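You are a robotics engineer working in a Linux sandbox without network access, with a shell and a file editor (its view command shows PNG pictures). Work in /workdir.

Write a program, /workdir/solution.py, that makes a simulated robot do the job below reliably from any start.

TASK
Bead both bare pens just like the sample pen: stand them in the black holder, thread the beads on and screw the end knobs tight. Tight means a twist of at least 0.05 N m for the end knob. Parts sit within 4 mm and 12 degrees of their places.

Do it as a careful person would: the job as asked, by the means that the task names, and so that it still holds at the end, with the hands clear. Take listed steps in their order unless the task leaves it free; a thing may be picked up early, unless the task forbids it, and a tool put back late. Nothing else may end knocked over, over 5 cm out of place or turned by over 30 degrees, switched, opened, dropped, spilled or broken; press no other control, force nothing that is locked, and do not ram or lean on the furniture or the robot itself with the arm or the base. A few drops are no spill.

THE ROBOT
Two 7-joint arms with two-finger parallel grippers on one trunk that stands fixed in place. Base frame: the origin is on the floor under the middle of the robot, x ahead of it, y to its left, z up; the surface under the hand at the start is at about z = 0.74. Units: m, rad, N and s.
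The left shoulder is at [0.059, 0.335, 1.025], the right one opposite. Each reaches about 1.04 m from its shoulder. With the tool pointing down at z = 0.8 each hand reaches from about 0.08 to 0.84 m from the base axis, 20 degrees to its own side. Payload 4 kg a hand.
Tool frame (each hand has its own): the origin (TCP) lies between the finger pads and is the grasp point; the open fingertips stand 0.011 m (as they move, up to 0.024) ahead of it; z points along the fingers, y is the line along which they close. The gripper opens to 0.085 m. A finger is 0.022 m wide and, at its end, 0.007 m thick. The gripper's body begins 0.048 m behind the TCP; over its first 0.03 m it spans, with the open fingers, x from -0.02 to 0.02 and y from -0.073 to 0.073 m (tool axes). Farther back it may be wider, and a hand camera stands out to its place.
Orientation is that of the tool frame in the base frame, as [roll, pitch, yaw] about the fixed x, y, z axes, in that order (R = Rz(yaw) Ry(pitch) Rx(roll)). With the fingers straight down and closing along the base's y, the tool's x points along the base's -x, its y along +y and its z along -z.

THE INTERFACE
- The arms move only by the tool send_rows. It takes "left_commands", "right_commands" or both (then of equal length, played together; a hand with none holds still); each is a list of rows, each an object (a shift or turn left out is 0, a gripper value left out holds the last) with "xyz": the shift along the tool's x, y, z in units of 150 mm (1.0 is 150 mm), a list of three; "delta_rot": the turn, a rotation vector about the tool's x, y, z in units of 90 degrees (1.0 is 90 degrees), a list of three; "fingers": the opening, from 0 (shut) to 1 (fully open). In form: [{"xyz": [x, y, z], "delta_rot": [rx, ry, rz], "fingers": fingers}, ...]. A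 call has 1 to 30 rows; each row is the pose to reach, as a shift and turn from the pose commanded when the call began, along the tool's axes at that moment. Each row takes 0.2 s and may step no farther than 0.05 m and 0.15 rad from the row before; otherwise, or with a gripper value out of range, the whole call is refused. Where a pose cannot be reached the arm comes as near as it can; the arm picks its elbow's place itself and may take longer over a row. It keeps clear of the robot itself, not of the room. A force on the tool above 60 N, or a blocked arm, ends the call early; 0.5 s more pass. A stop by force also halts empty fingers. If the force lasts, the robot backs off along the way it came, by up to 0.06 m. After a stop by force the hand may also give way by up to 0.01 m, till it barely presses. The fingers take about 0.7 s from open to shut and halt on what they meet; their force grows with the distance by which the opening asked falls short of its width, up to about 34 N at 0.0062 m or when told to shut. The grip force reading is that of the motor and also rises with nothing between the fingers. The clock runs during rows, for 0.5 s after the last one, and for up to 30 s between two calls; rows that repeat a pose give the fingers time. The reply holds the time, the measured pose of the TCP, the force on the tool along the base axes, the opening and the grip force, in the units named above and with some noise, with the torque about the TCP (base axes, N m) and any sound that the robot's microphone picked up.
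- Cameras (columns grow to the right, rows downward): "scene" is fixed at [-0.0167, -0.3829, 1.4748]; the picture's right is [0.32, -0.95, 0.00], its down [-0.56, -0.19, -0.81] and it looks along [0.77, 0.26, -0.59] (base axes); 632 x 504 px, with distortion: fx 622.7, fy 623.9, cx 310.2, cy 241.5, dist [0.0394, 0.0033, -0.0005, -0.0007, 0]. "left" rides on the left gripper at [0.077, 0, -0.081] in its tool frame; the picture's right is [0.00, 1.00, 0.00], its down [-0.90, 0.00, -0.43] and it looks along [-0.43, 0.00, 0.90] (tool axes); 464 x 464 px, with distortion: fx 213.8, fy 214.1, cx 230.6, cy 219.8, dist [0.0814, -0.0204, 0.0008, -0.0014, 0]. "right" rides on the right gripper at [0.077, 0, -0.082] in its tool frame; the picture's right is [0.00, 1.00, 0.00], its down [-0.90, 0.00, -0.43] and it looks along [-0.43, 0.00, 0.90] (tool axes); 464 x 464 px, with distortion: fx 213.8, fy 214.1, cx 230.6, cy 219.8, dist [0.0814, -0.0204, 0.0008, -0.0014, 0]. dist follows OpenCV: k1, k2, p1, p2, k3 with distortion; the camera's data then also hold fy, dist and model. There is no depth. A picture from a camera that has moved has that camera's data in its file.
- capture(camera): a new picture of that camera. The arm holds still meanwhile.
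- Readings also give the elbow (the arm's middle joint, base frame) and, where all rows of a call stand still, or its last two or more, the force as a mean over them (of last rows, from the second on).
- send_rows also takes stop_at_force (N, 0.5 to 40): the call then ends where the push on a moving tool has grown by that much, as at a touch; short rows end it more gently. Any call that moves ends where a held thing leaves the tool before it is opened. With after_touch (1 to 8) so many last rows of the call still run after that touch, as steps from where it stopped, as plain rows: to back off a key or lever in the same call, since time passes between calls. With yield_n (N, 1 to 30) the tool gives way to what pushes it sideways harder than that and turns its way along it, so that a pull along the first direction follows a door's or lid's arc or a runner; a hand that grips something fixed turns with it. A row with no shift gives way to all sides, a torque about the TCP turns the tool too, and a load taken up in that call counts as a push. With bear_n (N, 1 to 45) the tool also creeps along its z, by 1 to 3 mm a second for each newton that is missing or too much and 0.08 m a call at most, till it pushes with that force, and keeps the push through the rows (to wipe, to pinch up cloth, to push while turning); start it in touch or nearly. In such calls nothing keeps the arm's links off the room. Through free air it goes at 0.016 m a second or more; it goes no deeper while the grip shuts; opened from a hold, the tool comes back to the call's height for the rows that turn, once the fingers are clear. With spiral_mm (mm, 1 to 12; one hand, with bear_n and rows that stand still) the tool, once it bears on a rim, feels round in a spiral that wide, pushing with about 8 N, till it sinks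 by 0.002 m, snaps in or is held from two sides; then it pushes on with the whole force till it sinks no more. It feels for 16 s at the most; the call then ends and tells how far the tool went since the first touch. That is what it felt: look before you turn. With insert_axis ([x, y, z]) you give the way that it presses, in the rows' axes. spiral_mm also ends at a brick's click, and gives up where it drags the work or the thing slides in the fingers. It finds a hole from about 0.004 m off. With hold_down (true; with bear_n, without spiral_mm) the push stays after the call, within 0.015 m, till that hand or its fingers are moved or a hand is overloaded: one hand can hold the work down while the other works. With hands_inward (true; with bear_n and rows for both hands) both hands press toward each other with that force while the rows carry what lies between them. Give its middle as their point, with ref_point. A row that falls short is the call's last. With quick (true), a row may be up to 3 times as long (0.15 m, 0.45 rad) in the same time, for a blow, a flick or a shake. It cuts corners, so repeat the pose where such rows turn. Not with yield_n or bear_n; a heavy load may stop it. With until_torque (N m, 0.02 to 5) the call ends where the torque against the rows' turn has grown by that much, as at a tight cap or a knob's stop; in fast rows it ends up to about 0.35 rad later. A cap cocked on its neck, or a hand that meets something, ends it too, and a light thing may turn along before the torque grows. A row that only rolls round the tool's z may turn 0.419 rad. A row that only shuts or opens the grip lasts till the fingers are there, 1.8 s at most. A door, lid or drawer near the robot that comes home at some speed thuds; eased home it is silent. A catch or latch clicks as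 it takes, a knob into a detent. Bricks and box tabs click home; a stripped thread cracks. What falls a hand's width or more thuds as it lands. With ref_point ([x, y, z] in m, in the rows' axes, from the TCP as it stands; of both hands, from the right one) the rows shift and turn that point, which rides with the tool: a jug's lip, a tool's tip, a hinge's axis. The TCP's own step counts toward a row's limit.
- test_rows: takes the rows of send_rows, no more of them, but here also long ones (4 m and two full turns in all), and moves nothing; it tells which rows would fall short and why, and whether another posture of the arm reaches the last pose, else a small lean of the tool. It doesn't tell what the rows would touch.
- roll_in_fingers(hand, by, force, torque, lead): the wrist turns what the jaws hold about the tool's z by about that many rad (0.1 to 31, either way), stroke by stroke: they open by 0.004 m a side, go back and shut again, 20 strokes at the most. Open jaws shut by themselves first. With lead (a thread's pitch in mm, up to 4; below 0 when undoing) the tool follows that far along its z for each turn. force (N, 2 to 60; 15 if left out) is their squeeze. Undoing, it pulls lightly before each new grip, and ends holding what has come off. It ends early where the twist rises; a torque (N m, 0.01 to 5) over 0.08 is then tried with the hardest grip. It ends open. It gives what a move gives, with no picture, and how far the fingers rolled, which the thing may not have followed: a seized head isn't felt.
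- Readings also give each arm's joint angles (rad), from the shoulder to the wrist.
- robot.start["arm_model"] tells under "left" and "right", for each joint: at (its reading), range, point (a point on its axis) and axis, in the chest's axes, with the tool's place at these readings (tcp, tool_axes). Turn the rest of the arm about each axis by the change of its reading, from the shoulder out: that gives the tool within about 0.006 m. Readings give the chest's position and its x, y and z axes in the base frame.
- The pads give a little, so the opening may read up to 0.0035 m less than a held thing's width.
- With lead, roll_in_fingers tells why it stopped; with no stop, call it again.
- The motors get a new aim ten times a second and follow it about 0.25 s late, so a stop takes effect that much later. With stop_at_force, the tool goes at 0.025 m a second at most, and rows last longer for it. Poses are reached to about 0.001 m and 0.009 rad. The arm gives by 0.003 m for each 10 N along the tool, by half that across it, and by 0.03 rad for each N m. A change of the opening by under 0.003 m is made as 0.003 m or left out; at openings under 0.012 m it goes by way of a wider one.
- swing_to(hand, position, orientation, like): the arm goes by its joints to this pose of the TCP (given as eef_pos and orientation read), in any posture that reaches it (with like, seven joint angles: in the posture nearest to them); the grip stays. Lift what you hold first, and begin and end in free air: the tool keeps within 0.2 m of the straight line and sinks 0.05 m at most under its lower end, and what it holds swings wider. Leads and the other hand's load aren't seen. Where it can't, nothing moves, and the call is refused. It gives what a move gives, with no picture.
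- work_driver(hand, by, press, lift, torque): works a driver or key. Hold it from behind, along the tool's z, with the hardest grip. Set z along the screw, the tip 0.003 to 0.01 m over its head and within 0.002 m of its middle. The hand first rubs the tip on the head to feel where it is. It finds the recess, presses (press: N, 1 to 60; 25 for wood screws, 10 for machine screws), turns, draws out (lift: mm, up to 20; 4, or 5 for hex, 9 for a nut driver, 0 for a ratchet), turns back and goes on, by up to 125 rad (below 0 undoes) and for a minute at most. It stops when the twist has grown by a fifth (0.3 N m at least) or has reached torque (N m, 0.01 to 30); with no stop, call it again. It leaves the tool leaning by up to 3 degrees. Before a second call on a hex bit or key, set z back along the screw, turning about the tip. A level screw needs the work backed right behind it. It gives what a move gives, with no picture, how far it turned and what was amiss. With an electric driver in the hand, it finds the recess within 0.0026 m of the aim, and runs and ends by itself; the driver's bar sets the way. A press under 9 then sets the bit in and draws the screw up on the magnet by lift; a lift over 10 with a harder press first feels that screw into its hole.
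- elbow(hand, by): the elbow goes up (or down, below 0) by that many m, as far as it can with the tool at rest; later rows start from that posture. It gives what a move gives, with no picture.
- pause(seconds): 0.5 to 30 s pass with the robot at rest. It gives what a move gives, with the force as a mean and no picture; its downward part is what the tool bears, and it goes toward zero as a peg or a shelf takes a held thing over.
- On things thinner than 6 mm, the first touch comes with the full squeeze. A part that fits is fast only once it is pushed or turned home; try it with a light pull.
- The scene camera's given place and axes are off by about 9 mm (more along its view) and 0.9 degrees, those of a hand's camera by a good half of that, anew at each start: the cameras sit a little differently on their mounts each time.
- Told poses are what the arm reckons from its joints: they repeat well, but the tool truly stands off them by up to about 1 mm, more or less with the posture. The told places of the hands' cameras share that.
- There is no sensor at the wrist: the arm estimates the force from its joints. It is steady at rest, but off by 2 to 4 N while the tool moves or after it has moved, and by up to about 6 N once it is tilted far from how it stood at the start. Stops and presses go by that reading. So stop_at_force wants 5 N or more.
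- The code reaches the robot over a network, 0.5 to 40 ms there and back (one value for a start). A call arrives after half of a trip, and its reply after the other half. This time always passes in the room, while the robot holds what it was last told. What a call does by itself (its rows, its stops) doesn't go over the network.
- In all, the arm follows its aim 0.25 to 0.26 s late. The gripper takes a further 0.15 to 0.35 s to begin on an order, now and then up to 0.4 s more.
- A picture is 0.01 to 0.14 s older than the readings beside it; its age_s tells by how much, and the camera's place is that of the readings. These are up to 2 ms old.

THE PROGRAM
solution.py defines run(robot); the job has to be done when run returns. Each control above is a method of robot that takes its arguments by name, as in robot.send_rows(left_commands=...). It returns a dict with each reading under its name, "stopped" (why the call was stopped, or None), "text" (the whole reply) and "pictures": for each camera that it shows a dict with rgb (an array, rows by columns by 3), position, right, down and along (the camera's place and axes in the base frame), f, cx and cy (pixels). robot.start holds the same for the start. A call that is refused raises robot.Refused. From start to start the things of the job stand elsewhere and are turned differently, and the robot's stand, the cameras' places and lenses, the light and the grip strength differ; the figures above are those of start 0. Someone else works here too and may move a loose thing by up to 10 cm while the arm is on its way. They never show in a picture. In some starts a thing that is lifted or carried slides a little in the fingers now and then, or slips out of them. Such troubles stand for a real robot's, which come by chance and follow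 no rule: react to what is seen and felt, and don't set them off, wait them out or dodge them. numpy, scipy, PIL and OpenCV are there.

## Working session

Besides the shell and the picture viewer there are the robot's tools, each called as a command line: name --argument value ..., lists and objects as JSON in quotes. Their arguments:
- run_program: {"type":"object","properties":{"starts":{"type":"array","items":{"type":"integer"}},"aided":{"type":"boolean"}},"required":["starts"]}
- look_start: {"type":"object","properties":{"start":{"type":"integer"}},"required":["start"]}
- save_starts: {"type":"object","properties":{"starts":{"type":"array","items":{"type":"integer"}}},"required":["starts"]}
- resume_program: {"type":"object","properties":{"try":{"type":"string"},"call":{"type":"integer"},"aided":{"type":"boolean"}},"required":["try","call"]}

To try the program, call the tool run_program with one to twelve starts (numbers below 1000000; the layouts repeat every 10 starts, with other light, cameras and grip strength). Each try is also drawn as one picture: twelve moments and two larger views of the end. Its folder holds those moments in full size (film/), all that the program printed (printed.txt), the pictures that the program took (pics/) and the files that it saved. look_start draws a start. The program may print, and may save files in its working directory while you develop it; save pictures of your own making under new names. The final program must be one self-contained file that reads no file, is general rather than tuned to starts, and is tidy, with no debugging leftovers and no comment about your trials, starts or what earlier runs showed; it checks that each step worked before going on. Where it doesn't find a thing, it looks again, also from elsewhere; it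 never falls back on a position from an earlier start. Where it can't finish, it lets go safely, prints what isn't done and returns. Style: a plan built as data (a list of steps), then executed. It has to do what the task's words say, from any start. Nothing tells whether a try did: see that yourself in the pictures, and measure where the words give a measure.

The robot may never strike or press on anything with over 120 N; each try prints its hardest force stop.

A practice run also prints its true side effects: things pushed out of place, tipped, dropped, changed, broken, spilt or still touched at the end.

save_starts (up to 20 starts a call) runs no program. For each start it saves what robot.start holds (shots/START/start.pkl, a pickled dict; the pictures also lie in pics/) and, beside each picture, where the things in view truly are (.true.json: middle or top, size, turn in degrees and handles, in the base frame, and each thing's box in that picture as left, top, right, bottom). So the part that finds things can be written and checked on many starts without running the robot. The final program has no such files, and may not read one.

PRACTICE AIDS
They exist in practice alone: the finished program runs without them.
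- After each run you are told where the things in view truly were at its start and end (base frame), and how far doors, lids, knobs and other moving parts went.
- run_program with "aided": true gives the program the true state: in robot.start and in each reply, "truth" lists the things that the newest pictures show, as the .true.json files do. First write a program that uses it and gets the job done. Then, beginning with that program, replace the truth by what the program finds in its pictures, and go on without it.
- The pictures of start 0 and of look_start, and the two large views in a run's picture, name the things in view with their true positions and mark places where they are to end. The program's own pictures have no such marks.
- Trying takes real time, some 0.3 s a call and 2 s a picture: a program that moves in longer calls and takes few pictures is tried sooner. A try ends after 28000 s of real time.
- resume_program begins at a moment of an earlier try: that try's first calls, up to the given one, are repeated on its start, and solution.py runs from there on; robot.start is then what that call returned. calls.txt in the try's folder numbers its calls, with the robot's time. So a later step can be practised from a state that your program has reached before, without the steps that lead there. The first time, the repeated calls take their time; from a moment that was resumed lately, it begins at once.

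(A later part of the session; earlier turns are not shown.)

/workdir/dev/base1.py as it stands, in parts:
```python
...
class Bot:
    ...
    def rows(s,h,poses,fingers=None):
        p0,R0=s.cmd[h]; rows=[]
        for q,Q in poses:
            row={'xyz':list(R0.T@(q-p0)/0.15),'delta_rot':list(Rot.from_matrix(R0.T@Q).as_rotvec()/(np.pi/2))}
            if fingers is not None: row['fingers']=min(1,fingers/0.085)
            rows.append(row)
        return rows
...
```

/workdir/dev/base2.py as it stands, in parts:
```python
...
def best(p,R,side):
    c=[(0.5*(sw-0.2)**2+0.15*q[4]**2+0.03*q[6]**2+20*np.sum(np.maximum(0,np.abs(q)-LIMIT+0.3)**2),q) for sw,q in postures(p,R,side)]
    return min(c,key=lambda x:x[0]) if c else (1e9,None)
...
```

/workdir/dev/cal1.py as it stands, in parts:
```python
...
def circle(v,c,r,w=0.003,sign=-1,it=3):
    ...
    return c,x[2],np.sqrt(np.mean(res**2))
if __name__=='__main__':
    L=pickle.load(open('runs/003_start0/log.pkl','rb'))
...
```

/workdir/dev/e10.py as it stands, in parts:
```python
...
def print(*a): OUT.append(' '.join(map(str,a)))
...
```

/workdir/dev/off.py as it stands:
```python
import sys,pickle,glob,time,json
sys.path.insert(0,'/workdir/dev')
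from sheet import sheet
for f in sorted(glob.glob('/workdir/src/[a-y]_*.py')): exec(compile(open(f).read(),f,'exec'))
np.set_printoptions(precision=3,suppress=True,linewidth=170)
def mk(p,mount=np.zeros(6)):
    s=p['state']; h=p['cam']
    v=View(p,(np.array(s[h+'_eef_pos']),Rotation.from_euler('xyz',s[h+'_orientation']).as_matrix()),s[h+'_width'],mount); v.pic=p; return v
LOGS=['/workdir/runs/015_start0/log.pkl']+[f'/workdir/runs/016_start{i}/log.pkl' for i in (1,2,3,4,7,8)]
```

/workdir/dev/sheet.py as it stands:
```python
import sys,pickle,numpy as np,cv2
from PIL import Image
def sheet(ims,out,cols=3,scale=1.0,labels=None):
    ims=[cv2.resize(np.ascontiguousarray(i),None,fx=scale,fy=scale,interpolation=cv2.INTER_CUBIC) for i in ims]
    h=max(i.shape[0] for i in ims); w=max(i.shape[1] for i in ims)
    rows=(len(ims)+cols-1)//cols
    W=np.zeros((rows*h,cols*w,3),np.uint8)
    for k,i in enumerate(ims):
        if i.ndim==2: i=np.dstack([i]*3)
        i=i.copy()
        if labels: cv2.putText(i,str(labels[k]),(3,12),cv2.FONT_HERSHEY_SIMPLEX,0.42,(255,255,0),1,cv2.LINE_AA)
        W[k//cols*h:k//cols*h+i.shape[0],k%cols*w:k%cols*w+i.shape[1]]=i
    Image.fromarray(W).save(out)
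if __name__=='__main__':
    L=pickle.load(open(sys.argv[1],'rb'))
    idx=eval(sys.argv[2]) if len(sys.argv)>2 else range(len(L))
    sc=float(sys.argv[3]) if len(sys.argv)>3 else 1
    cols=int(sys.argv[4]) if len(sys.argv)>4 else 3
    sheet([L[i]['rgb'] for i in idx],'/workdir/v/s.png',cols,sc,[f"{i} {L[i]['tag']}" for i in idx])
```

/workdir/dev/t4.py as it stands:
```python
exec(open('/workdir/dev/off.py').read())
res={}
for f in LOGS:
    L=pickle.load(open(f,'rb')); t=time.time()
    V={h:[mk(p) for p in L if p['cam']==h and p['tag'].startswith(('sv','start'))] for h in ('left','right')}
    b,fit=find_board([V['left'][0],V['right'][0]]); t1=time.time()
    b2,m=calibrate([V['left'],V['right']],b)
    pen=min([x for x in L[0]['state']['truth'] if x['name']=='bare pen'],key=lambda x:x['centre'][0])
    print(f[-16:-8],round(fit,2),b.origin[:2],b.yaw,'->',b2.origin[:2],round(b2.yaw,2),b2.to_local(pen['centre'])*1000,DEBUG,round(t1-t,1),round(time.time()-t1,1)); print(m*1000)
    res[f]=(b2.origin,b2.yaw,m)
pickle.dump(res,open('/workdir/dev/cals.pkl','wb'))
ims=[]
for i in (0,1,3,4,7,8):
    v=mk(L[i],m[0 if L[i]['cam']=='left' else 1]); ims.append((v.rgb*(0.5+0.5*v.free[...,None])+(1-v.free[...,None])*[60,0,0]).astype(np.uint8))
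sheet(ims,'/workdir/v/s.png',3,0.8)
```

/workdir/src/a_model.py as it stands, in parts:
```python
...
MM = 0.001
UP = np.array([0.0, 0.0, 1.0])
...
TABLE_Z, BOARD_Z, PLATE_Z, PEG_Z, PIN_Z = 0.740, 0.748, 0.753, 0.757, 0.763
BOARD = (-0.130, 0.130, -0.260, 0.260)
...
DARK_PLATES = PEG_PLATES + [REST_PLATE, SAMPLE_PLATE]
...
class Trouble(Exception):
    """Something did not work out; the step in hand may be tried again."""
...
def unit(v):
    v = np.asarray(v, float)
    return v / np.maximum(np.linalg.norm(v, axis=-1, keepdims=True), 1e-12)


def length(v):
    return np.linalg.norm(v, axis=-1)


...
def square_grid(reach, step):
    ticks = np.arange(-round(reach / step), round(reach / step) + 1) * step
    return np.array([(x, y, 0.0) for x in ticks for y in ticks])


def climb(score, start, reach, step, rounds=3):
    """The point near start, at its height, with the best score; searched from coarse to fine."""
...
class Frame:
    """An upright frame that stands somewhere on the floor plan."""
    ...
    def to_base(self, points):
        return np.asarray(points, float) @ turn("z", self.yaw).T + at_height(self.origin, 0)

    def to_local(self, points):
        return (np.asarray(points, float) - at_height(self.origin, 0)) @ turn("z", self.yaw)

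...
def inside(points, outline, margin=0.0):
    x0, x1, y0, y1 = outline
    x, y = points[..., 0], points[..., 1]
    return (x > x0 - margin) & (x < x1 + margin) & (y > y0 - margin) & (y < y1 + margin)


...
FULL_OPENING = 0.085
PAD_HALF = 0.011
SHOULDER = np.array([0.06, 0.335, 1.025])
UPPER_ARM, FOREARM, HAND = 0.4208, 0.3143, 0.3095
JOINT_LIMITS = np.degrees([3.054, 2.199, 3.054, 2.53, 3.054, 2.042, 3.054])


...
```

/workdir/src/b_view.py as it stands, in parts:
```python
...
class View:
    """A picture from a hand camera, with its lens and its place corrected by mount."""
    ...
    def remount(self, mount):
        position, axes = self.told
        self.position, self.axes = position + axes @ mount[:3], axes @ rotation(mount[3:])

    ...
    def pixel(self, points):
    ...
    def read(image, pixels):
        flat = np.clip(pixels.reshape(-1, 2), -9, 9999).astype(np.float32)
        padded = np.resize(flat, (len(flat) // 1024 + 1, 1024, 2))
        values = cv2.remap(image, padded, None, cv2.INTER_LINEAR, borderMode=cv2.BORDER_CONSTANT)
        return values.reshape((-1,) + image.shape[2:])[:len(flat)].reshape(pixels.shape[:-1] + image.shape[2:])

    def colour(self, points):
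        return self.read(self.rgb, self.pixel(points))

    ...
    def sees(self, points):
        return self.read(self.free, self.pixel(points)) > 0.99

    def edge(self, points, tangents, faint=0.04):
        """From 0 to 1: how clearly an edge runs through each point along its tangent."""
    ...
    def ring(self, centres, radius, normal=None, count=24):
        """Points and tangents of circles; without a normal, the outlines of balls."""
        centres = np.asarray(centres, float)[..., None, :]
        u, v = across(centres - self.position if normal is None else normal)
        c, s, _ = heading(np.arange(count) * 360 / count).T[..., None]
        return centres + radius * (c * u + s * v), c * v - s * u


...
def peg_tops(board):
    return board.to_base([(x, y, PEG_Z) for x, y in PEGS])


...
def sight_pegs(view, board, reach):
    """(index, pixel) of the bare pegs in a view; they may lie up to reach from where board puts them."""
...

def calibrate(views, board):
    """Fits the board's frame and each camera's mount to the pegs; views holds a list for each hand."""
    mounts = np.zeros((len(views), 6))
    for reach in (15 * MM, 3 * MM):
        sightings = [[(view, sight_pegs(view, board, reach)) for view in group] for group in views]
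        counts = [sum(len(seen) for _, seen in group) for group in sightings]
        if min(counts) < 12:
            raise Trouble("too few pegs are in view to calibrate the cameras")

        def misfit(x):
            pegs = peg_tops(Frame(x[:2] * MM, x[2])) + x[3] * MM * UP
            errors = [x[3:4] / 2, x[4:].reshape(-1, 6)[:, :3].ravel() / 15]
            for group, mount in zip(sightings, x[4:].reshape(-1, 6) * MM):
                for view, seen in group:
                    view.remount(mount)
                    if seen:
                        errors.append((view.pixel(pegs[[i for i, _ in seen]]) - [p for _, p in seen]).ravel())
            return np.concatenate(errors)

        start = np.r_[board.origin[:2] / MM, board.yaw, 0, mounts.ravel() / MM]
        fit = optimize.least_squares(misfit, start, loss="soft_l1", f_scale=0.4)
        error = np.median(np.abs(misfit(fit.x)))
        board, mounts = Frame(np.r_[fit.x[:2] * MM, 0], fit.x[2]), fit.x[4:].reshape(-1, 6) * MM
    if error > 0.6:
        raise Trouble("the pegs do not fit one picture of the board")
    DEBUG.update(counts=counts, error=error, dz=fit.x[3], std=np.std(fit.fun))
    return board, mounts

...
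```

```bash
cd /workdir; python3 - <<'E'
s=open('src/b_view.py').read()
i=s.index('def calibrate(')
s=s[:i]+'''def sight_fingers(views):
    """(point, pixel) of both fully open fingertips, the point being as in the first view."""
    lightest = np.percentile([view.rgb.mean(2) for view in views], 75, axis=0).astype(np.float32)
    view, sightings = views[0], []
    position, axes = view.pose
    for side in (-1, 1):
        outline = np.array([np.linspace(a, b, 6) for a, b in FINGER_OUTLINE]) * [1, side, 1] * MM @ axes.T + position
        pixels = view.pixel(outline)
        normals = unit(pixels[:, -1:] - pixels[:, :1])[..., ::-1] * [1, -1]
        normals *= np.sign(np.sum((pixels[:, :1] - pixels.mean((0, 1))) * normals, -1, keepdims=True))

        def contrast(shifts):
            moved = pixels + shifts[:, None, None, :2]
            return (View.read(lightest, moved + normals) - View.read(lightest, moved - normals)).mean((1, 2))

        shift, _ = climb(contrast, np.zeros(3), 22, 1)
        middle = outline.mean((0, 1))
        sightings.append((middle, view.pixel(middle) + shift[:2]))
    return sightings


def calibrate(views, board):
    """Fits the board's frame and each camera's mount to the pegs and the fingertips.

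    views holds a list for each hand, taken with the fingers fully open.
    """
    mounts = np.zeros((len(views), 6))
    for reach in (15 * MM, 3 * MM):
        pegs_seen = [[sight_pegs(view, board, reach) for view in group] for group in views]
        fingers_seen = [sight_fingers(group) for group in views]
        if min(sum(map(len, group)) for group in pegs_seen) < 12:
            raise Trouble("too few pegs are in view to calibrate the cameras")

        def misfit(x):
            pegs = peg_tops(Frame(x[:2] * MM, x[2])) + x[3] * MM * UP
            errors = [x[3:4] / 2]
            for group, seen, fingers, mount in zip(views, pegs_seen, fingers_seen, x[4:].reshape(-1, 6) * MM):
                for view, sightings in zip(group, seen):
                    view.remount(mount)
                    if sightings:
                        indices, pixels = zip(*sightings)
                        errors.append(0.5 * (view.pixel(pegs[list(indices)]) - pixels).ravel())
                errors += [4 * (group[0].pixel(point) - pixel) for point, pixel in fingers]
            return np.concatenate(errors)

        start = np.r_[board.origin[:2] / MM, board.yaw, 0, mounts.ravel() / MM]
        fit = optimize.least_squares(misfit, start, loss="soft_l1", f_scale=0.4)
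        error = np.median(np.abs(misfit(fit.x)))
        board, mounts = Frame(np.r_[fit.x[:2] * MM, 0], fit.x[2]), fit.x[4:].reshape(-1, 6) * MM
    if error > 0.6:
        raise Trouble("the pegs do not fit one picture of the board")
    return board, mounts

'''
open('src/b_view.py','w').write(s)
s=open('src/a_model.py').read()
s=s.replace("PAD_HALF = 0.011\n","""PAD_HALF = 0.011
# The edges of a fully open fingertip that its camera sees against the room (tool axes, mm).
FINGER_OUTLINE = [((8.5, 44.8, 11), (8.5, 47.8, 11)), ((6, 42.8, 11.3), (-6, 42.8, 11.3)),
                  ((-11.2, 42.8, 6), (-11.2, 42.8, -14)), ((10.6, 49.4, 7), (10.6, 49.4, 1))]
""")
open('src/a_model.py','w').write(s)
E
sed -i 's/,DEBUG,/,/' dev/t4.py; python3 dev/t4.py
cat > dev/t8.py <<'E'
exec(open('/workdir/dev/off.py').read())
C=pickle.load(open('/workdir/dev/cals.pkl','rb'))
def ground(board,P):
    l=board.to_local(P); z=np.where(inside(l,BOARD),BOARD_Z,TABLE_Z)
    return np.where(np.any([inside(l,p) for p in DARK_PLATES],0),PLATE_Z,z)
ims=[]
for f in (LOGS[0],LOGS[3],LOGS[6]):
    L=pickle.load(open(f,'rb')); o,yaw,m=C[f]; b=Frame(o,yaw); t=time.time()
    V=[mk(p,m[0 if p['cam']=='left' else 1]) for p in L if p['tag'].startswith('sv')]
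    c=0.002; G=np.stack(np.meshgrid(np.arange(0.2,-0.26,-c),np.arange(0.45,-0.45,-c),[0],indexing='ij'),-1)[:,:,0]
    P=b.to_base(G); P[...,2]=ground(b,P)+0.008
    S=[]
    for v in V:
        ok=v.sees(P)&(length(P-v.position)<0.33)
        s=np.zeros(ok.shape); s[ok]=np.max([v.edge(*v.ring(P[ok],r,count=16)).mean(1) for r in (0.0075,0.0088)],0)
        s=ndimage.maximum_filter(s,2); s[~ok]=np.nan; S.append(s)
    S=np.array(S); n=np.isfinite(S).sum(0); sc=np.nansum(S,0)/np.maximum(n+0.5,1)
    im=cv2.applyColorMap((np.clip(sc/0.6,0,1)*255).astype(np.uint8),cv2.COLORMAP_INFERNO)[...,::-1].copy()
    seen={}
    for p in L:
        for x in p['state'].get('truth',[]):
            if any(k in x['name'] for k in('bead','knob','spacer')) and 'plate' not in x['name']: seen[tuple(np.round(x['centre'],2))]=x
    out=[]
    for x in seen.values():
        l=b.to_local(x['centre']); i,j=int(round((0.2-l[0])/c)),int(round((0.45-l[1])/c)); cv2.circle(im,(j,i),7,(0,255,0),1); out.append(f"{x['name'][:5]} {sc[i-1:i+2,j-1:j+2].max():.2f}/{n[i,j]}")
    print(time.time()-t,out); ims+= [im,(np.clip(n*30,0,255)).astype(np.uint8)]
sheet(ims,'/workdir/v/s.png',2,1.7)
E
python3 dev/t8.py 2>&1 | grep -v Warn
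```

```text
5_start0 0.58 [ 0.706 -0.008] -3.0 -> [ 0.716 -0.01 ] -1.81 [-94.678  -0.545 772.   ] 0.6 1.0
[[  0.11    0.07   -1.896   0.281  -4.584  -3.036]
 [ -3.633   6.388 -11.666  -4.358  -4.585   3.898]]
6_start1 0.58 [ 0.69 -0.08] -1.5 -> [ 0.695 -0.083] -0.32 [-96.401  -0.44  772.   ] 0.7 0.9
[[ -2.03   -3.365   2.667  -3.246  -6.323  -5.808]
 [ -2.227   3.943  -2.959 -18.092   9.716   1.311]]
6_start2 0.63 [ 0.69 -0.02] 0.0 -> [ 0.69  -0.025] -0.07 [-94.594  -0.033 772.   ] 0.6 0.8
[[ -5.571  -0.293  -2.749   3.528  -4.227   1.236]
 [ -3.156  -3.978  -3.877   6.818   2.489 -10.288]]
6_start3 0.62 [0.674 0.02 ] -3.0 -> [0.682 0.02 ] -2.96 [-95.73   -1.442 772.   ] 0.5 0.8
[[  0.113  -1.452   3.034  -0.059   1.26  -10.271]
 [  0.584   6.095  -3.938  -4.417   6.097  -5.282]]
6_start4 0.6 [ 0.686 -0.048] -1.5 -> [ 0.696 -0.039] 0.2 [-95.278  -1.191 772.   ] 0.5 0.8
[[ -3.577  -3.419   5.63    8.763   8.269   0.537]
 [  2.915   5.104  -6.787  -2.198   7.74  -11.403]]
6_start7 0.64 [ 0.694 -0.072] 3.0 -> [ 0.705 -0.077] 2.28 [-94.338   0.178 772.   ] 0.5 0.9
[[ -1.355  -0.438 -10.181  -9.651   4.964  -1.132]
 [ -7.648   0.634  -1.415   7.474  -0.261  21.577]]
6_start8 0.71 [ 0.69 -0.08] 0.0 -> [ 0.69  -0.076] -0.22 [-95.186   0.514 772.   ] 0.5 0.8
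[[ 2.391 -4.198  4.835  2.687 -1.989  1.267]
 [ 5.563  0.222 -2.006  5.784 -9.319  5.33 ]]
2.832338333129883 ['purpl 0.52/9', 'silve 0.58/7', 'pearl 0.61/9', 'gold  0.66/10', 'teal  0.57/5', 'purpl 0.60/5', 'silve 0.58/7', 'pearl 0.49/9', 'gold  0.68/6', 'teal  0.54/9', 'end k 0.36/9', 'end k 0.32/5', 'pink  0.45/7', 'black 0.29/9', 'blue  0.39/9']
2.5376763343811035 ['purpl 0.40/7', 'silve 0.58/7', 'pearl 0.26/6', 'gold  0.64/10', 'teal  0.56/5', 'purpl 0.52/5', 'silve 0.61/7', 'pearl 0.62/9', 'gold  0.67/6', 'teal  0.38/9', 'end k 0.32/10', 'end k 0.22/4', 'black 0.20/9', 'pink  0.38/7', 'blue  0.36/9']
3.2125799655914307 ['purpl 0.50/8', 'silve 0.56/7', 'pearl 0.38/6', 'gold  0.66/10', 'teal  0.54/5', 'purpl 0.59/6', 'silve 0.58/7', 'pearl 0.60/9', 'gold  0.66/7', 'teal  0.46/9', 'end k 0.35/8', 'end k 0.26/6', 'black 0.20/10', 'pink  0.41/7', 'blue  0.37/9']
```

View /workdir/v/s.png

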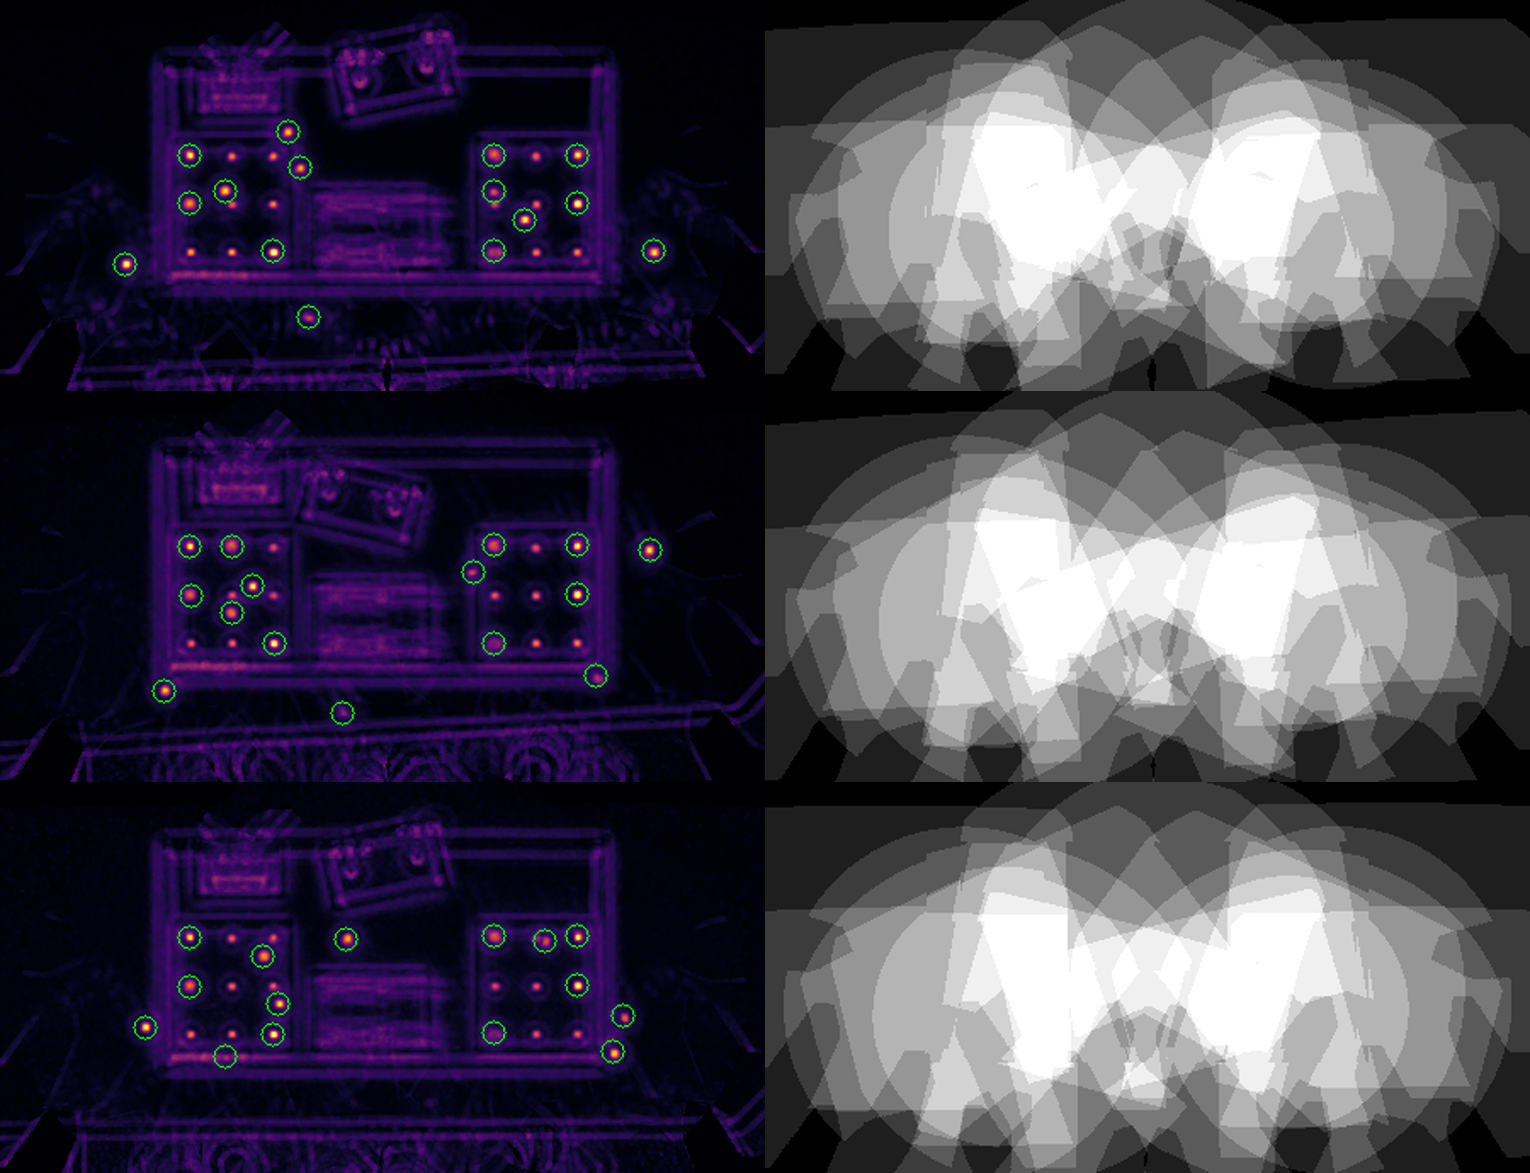

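```bash
cd /workdir; cat > dev/t9.py <<'E'
exec(open('/workdir/dev/off.py').read())
C=pickle.load(open('/workdir/dev/cals.pkl','rb'))
def roundness(views,P,radius,count=16):
    tot=np.zeros((len(P),count)); n=np.zeros((len(P),1))
    for v in views:
        ok=v.sees(P)&(length(P-v.position)<0.33)
        if ok.any(): tot[ok]+=v.edge(*v.ring(P[ok],radius,count=count)); n[ok]+=1
    return np.sort(tot/(n+0.5),1)[:,:count*5//8].mean(1)
def cands(V,b):
    c=0.002; G=np.stack(np.meshgrid(np.arange(-0.26,0.2,c),np.arange(-0.45,0.45,c),[0],indexing='ij'),-1)[:,:,0]
    pl=lambda m:np.any([inside(G,p,m) for p in DARK_PLATES],0)
    S=np.zeros(G.shape[:2]); Zs=S.copy()
    for z,reg in ((TABLE_Z,~inside(G,BOARD)),(BOARD_Z,inside(G,BOARD,0.004)&~pl(0)),(PLATE_Z,pl(0.004))):
        s=np.zeros_like(S); s[reg]=roundness(V,b.to_base(G[reg])+(z+0.008)*UP,0.0082); Zs[s>S]=z+0.008; S=np.maximum(S,s)
    pk=np.argwhere((S==ndimage.maximum_filter(S,7))&(S>0.06)); out=[]
    for i,j in pk:
        p=b.to_base(G[i,j])+Zs[i,j]*UP; best=(0,)
        Q=p+(square_grid(0.002,0.001)[:,None]+np.array([-4,-2,0,2,4])[:,None]*MM*UP).reshape(-1,3)
        for r in (6.3,7.6,8.7):
            s=roundness(V,Q,r*MM,24)
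            if s.max()>best[0]: best=(s.max(),Q[s.argmax()],r)
        out.append(best)
    return sorted(out,key=lambda x:-x[0])
def feat(V,p):
    F=[]
    for v in V:
        if v.sees(p) and length(p-v.position)<0.33:
            col=np.vstack([v.colour(v.ring(p,r*MM,count=16)[0]) for r in (2,4,6)]); l=np.log(col+12)
            med=np.median(l,0); pts=np.vstack([v.ring(p,r*MM,count=16)[0] for r in (2,4,5.5)])
            T=v.read(v.tensor,v.pixel(pts)); tex=np.median(np.sqrt(T[:,0]+T[:,2]))
            F.append([med[0]-med[1],med[2]-med[1],med.mean(),tex])
    return np.median(F,0),np.max(F,0)[2]
if __name__=='__main__':
  for f in LOGS:
    L=pickle.load(open(f,'rb')); o,yaw,m=C[f]; b=Frame(o,yaw); t=time.time()
    V=[mk(p,m[0 if p['cam']=='left' else 1]) for p in L if p['tag'].startswith('sv')]
    seen={}
    for p in L:
        for x in p['state'].get('truth',[]):
            if any(k in x['name'] for k in('bead','knob','spacer')) and 'plate' not in x['name']: seen[tuple(np.round(x['centre'],2))]=x
    T=list(seen.values()); out=cands(V,b); print(f[-16:-8],round(time.time()-t,1),len(out)); rows=[];fp=[]
    for s,p,r in out:
        d=[length((p-x['centre'])[:2]) for x in T]; k=np.argmin(d); peg=length((peg_tops(b)-p)[:,:2]).min()<0.003
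        F,mx=feat(V,p); txt=f"{s:.2f} r{r} {F[0]:.2f} {F[1]:.2f} L{F[2]:.1f} t{F[3]:.3f}"
        if d[k]<0.004: rows.append(f"{T[k]['name'][:6]} {txt} e{d[k]*1000:.1f},{(p[2]-T[k]['centre'][2])*1000:.0f}")
        else: fp.append(('PEG ' if peg else 'FP ')+txt+('' if peg else str(b.to_local(p)[:2].round(2))))
    rows.sort(); 
    if f in LOGS[::3]: print(' | '.join(rows))
    else: print(' | '.join(r for r in rows if r[:3] in('end','pea','sil')))
    print('   ',' | '.join([x for x in fp if x[0]=='F'][:3]+[x for x in fp if x[0]=='P'][:1]))
E
python3 dev/t9.py
```

```text
5_start0 2.3 56
black  0.17 r8.7 0.08 -0.04 L3.9 t0.147 e3.7,-8 | blue r 0.37 r8.7 -0.26 0.59 L4.6 t0.188 e0.5,0 | end kn 0.26 r7.6 0.10 -0.10 L5.1 t0.085 e0.5,2 | end kn 0.31 r6.3 0.06 -0.06 L5.1 t0.127 e1.5,4 | gold s 0.63 r8.7 0.21 -0.69 L5.0 t0.293 e0.6,0 | gold s 0.64 r8.7 0.26 -0.76 L4.9 t0.180 e0.5,0 | pearl  0.50 r7.6 0.11 -0.13 L5.5 t0.075 e0.5,4 | pearl  0.63 r8.7 0.07 -0.11 L5.4 t0.086 e0.6,4 | pink r 0.46 r8.7 0.76 0.25 L5.0 t0.128 e1.1,0 | purple 0.47 r8.7 0.62 0.71 L4.7 t0.129 e0.2,0 | purple 0.61 r8.7 0.63 0.67 L4.7 t0.151 e1.2,2 | silver 0.55 r6.3 0.05 -0.05 L5.4 t0.170 e0.4,4 | silver 0.56 r6.3 0.09 -0.09 L5.4 t0.133 e0.9,2 | teal r 0.48 r8.7 -0.77 -0.05 L4.8 t0.187 e0.5,2 | teal r 0.52 r8.7 -0.86 -0.05 L4.7 t0.225 e0.8,2
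    FP 0.23 r6.3 0.10 -0.05 L3.6 t0.106[ 0.16 -0.05] | FP 0.18 r6.3 0.12 -0.05 L4.4 t0.051[0.14 0.03] | FP 0.16 r6.3 0.14 -0.08 L4.4 t0.024[0.14 0.04] | PEG 0.64 r6.3 0.16 -0.17 L5.3 t0.125
6_start1 2.2 57
end kn 0.15 r6.3 0.08 -0.08 L5.3 t0.072 e0.5,4 | end kn 0.19 r6.3 0.11 -0.09 L5.1 t0.066 e0.4,4 | pearl  0.35 r7.6 0.09 -0.13 L5.4 t0.080 e1.4,4 | pearl  0.51 r8.7 0.12 -0.12 L5.3 t0.065 e1.6,0 | silver 0.54 r7.6 0.10 -0.08 L5.3 t0.125 e1.7,0 | silver 0.56 r7.6 0.06 -0.06 L5.4 t0.130 e1.1,0
    FP 0.18 r8.7 0.11 -0.07 L4.2 t0.028[ 0.12 -0.02] | FP 0.16 r8.7 0.14 -0.08 L4.3 t0.028[0.09 0.09] | FP 0.16 r6.3 0.11 -0.07 L4.3 t0.020[0.09 0.05] | PEG 0.62 r6.3 0.13 -0.16 L5.2 t0.114
6_start2 2.1 48
end kn 0.14 r8.7 0.05 -0.01 L4.9 t0.071 e0.7,-4 | end kn 0.17 r7.6 0.04 -0.04 L5.1 t0.073 e1.1,2 | pearl  0.37 r8.7 0.07 -0.09 L5.1 t0.084 e0.8,2 | pearl  0.56 r8.7 0.08 -0.09 L5.4 t0.033 e1.0,1 | silver 0.53 r7.6 0.05 -0.04 L5.3 t0.144 e0.7,0 | silver 0.58 r7.6 0.06 -0.04 L5.3 t0.122 e0.2,0
    FP 0.16 r6.3 0.08 -0.08 L5.2 t0.103[-0.12  0.21] | FP 0.15 r6.3 0.07 -0.02 L4.1 t0.033[ 0.14 -0.01] | FP 0.14 r6.3 0.07 -0.08 L5.3 t0.042[-0.12  0.16] | PEG 0.63 r6.3 0.10 -0.12 L5.2 t0.114
6_start3 2.3 63
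black  0.12 r8.7 0.07 -0.04 L3.8 t0.142 e2.8,0 | black  0.13 r8.7 0.05 -0.01 L3.8 t0.148 e3.5,-4 | blue r 0.32 r8.7 -0.26 0.64 L4.5 t0.173 e0.6,0 | end kn 0.16 r8.7 0.05 -0.08 L5.1 t0.064 e0.6,-2 | end kn 0.26 r6.3 0.06 -0.03 L5.0 t0.090 e1.3,4 | gold s 0.61 r8.7 0.25 -0.80 L4.8 t0.272 e1.6,0 | gold s 0.65 r8.7 0.24 -0.73 L4.9 t0.269 e1.8,0 | pearl  0.34 r8.7 0.09 -0.13 L5.2 t0.093 e0.8,2 | pearl  0.57 r8.7 0.07 -0.09 L5.5 t0.048 e1.0,1 | pink r 0.33 r8.7 0.68 0.30 L5.1 t0.188 e1.3,0 | purple 0.35 r8.7 0.59 0.77 L4.7 t0.192 e1.7,4 | purple 0.49 r8.7 0.58 0.71 L4.7 t0.174 e1.2,2 | silver 0.55 r8.7 0.04 -0.05 L5.3 t0.157 e2.0,-2 | silver 0.56 r7.6 0.02 -0.06 L5.4 t0.165 e1.5,0 | teal r 0.33 r8.7 -0.89 0.01 L4.8 t0.231 e0.2,0 | teal r 0.50 r8.7 -0.85 0.01 L4.6 t0.237 e0.6,-2
    FP 0.19 r6.3 0.06 -0.04 L4.0 t0.048[0.1  0.07] | FP 0.19 r6.3 0.09 -0.11 L5.2 t0.207[-0.12  0.21] | FP 0.17 r6.3 0.05 -0.03 L3.9 t0.041[ 0.08 -0.03] | PEG 0.62 r6.3 0.10 -0.15 L5.0 t0.136
6_start4 2.3 58
end kn 0.16 r8.7 0.05 -0.08 L5.0 t0.060 e2.8,0 | end kn 0.20 r7.6 0.08 -0.10 L5.2 t0.077 e0.5,2 | pearl  0.33 r8.7 0.07 -0.14 L5.3 t0.065 e2.2,4 | pearl  0.39 r8.7 0.11 -0.15 L5.4 t0.071 e0.4,2 | silver 0.51 r8.7 0.06 -0.09 L5.3 t0.149 e1.2,-2 | silver 0.53 r7.6 0.07 -0.08 L5.4 t0.168 e0.6,2
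    FP 0.20 r6.3 0.08 -0.06 L3.6 t0.075[0.16 0.02] | FP 0.19 r6.3 0.11 -0.13 L5.2 t0.171[-0.12  0.21] | FP 0.18 r6.3 0.07 -0.08 L4.1 t0.044[ 0.12 -0.05] | PEG 0.61 r6.3 0.10 -0.16 L5.1 t0.120
6_start7 2.1 53
end kn 0.22 r7.6 0.05 -0.05 L5.0 t0.058 e1.1,2 | end kn 0.41 r7.6 0.05 0.00 L5.0 t0.095 e1.9,2 | pearl  0.42 r8.7 0.07 -0.07 L5.2 t0.062 e1.4,0 | pearl  0.46 r8.7 0.09 -0.09 L5.3 t0.036 e1.5,1 | silver 0.53 r7.6 0.04 -0.01 L5.3 t0.159 e2.2,0 | silver 0.58 r8.7 0.06 -0.04 L5.3 t0.127 e1.2,0
    FP 0.20 r6.3 -0.00 -0.07 L4.0 t0.046[0.18 0.04] | FP 0.18 r6.3 0.07 0.00 L4.0 t0.048[0.07 0.04] | FP 0.18 r6.3 0.02 -0.06 L3.9 t0.124[0.17 0.02] | PEG 0.63 r6.3 0.10 -0.12 L5.0 t0.128
6_start8 2.1 52
blue r 0.34 r8.7 -0.30 0.62 L4.6 t0.159 e1.0,0 | end kn 0.17 r6.3 0.05 -0.07 L5.2 t0.098 e1.4,4 | end kn 0.25 r8.7 0.01 -0.03 L5.1 t0.132 e2.0,-2 | gold s 0.60 r8.7 0.24 -0.78 L4.9 t0.258 e1.0,0 | gold s 0.61 r8.7 0.26 -0.81 L4.8 t0.220 e0.8,0 | pearl  0.29 r8.7 0.06 -0.11 L5.2 t0.100 e1.8,0 | pearl  0.56 r8.7 0.08 -0.13 L5.4 t0.062 e0.9,2 | pink r 0.37 r8.7 0.71 0.27 L5.1 t0.134 e1.3,0 | purple 0.47 r8.7 0.62 0.71 L4.6 t0.152 e1.0,2 | purple 0.54 r8.7 0.58 0.72 L4.7 t0.158 e1.4,2 | silver 0.53 r7.6 0.04 -0.07 L5.4 t0.178 e1.2,0 | silver 0.54 r7.6 0.05 -0.08 L5.4 t0.144 e1.0,2 | teal r 0.41 r8.7 -0.89 -0.04 L4.7 t0.222 e1.1,2 | teal r 0.52 r8.7 -0.88 -0.05 L4.6 t0.229 e0.9,2
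    FP 0.17 r6.3 0.07 -0.06 L4.2 t0.062[ 0.15 -0.04] | FP 0.16 r6.3 0.09 -0.09 L4.3 t0.033[0.12 0.06] | FP 0.16 r6.3 0.05 -0.09 L4.2 t0.051[0.12 0.04] | PEG 0.61 r6.3 0.10 -0.17 L5.3 t0.104
```

```bash
cd /workdir; cat > dev/t10.py <<'E'
exec(open('/workdir/dev/off.py').read())
C=pickle.load(open('/workdir/dev/cals.pkl','rb'))
def crop(v,c,half=0.016,n=130):
    d=unit(c-v.position); u=unit(np.cross(d,[1,0,0.0])); w=np.cross(d,u); t=np.linspace(-half,half,n)
    uv=v.pixel(c+t[None,:,None]*u+t[:,None,None]*w).astype(np.float32)
    return cv2.remap(v.pic['rgb'],uv[...,0],uv[...,1],cv2.INTER_CUBIC)
if __name__=='__main__':
  ims=[];lab=[]
  for f in LOGS:
    L=pickle.load(open(f,'rb')); o,yaw,m=C[f]
    for p in L:
        if 'thing' in p and p['thing']['name']=='end knob':
            v=mk(p,m[0 if p['cam']=='left' else 1]); c=np.array(p['thing']['centre']); ims.append(crop(v,c)); lab.append(f"{f[-9]} t{p['thing']['tilt']} {np.degrees(np.arccos(unit(v.position-c)[2])):.0f}")
  sheet(ims,'/workdir/v/s.png',12,1,lab)
E
python3 dev/t10.py
```

```text
(no output)
```

View /workdir/v/s.png

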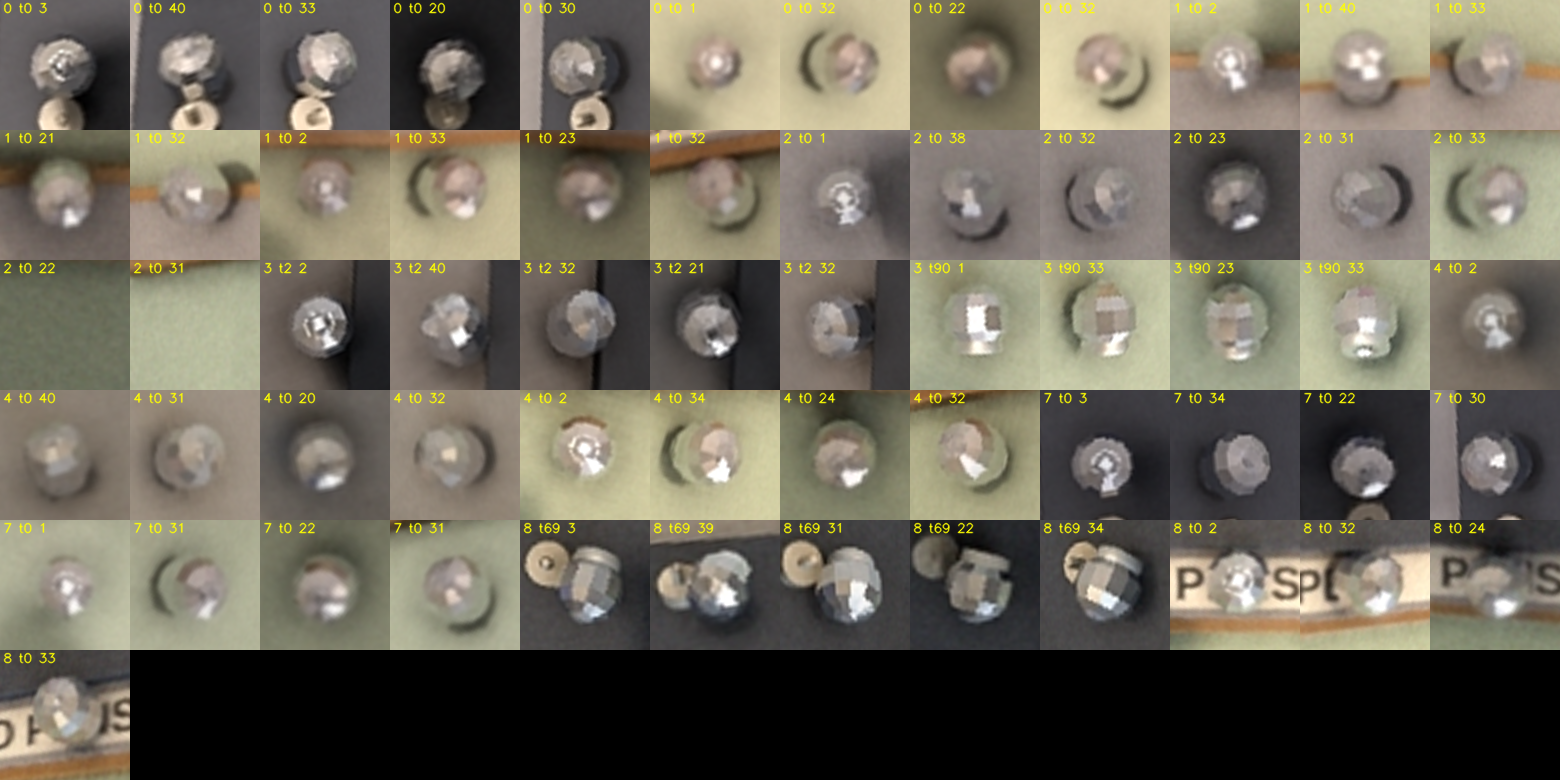

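```bash
cd /workdir; df -h . | tail -1; ls runs/016_start2/pics | head -4; cat runs/016_start2/pics/$(ls runs/016_start2/pics | grep json | sed -n 5p); cat > dev/t11.py <<'E'
exec(open('/workdir/dev/t10.py').read().split("if __name__")[0])
ims=[]
for f in (LOGS[0],LOGS[2],LOGS[4]):
    L=pickle.load(open(f,'rb')); o,yaw,m=C[f]
    h=L[0]['state']['truth'][0]; c=np.array(h['centre'])
    for i in (16,18):
        v=mk(L[i],m[0 if L[i]['cam']=='left' else 1]); ims.append((255*(crop(v,c,0.075,260)/255.)**0.7).astype(np.uint8))
L=pickle.load(open('/workdir/runs/012_start0/log.pkl','rb')); ims.append(cv2.resize(L[0]['rgb'][0:260,140:400],None,fx=1,fy=1))
ims.append(cv2.resize(L[0]['rgb'][20:150,185:315],None,fx=2,fy=2,interpolation=cv2.INTER_CUBIC))
L=pickle.load(open('/workdir/runs/009_start0/log.pkl','rb')); ims.append(cv2.resize(L[28]['rgb'][170:300,200:330],None,fx=2,fy=2,interpolation=cv2.INTER_CUBIC))
L=pickle.load(open(LOGS[0],'rb')); v=mk(L[17],C[LOGS[0]][2][1]); ims.append(crop(v,np.array([0.621,-0.06,0.772]),0.035,260))
sheet(ims,'/workdir/v/s.png',5,1.25)
for s in (20,50): 
    l=np.log(v.colour(np.array([0.621,-0.008+(75-s)*0.001,0.775]))+12); print(l[0]-l[1],l[2]-l[1],l.mean())
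E
python3 dev/t11.py
```

```text
/dev/vda        252G  2.0G   80G   3% /
000_left.json
000_left.png
000_right.json
000_right.png
{"position": [0.6196, -0.194, 1.0438], "right": [0.7643, 0.6449, -0.0005], "down": [0.5824, -0.6899, 0.4298], "along": [0.2769, -0.3288, -0.9029], "f": 213.8, "cx": 230.6, "cy": 219.8, "fy": 214.1, "dist": [0.0814, -0.0204, 0.0008, -0.0014, 0], "model": "radial", "age_s": 0.021}0.35201406 0.07330656 5.375031
0.3216281 0.06847477 5.3956547
```

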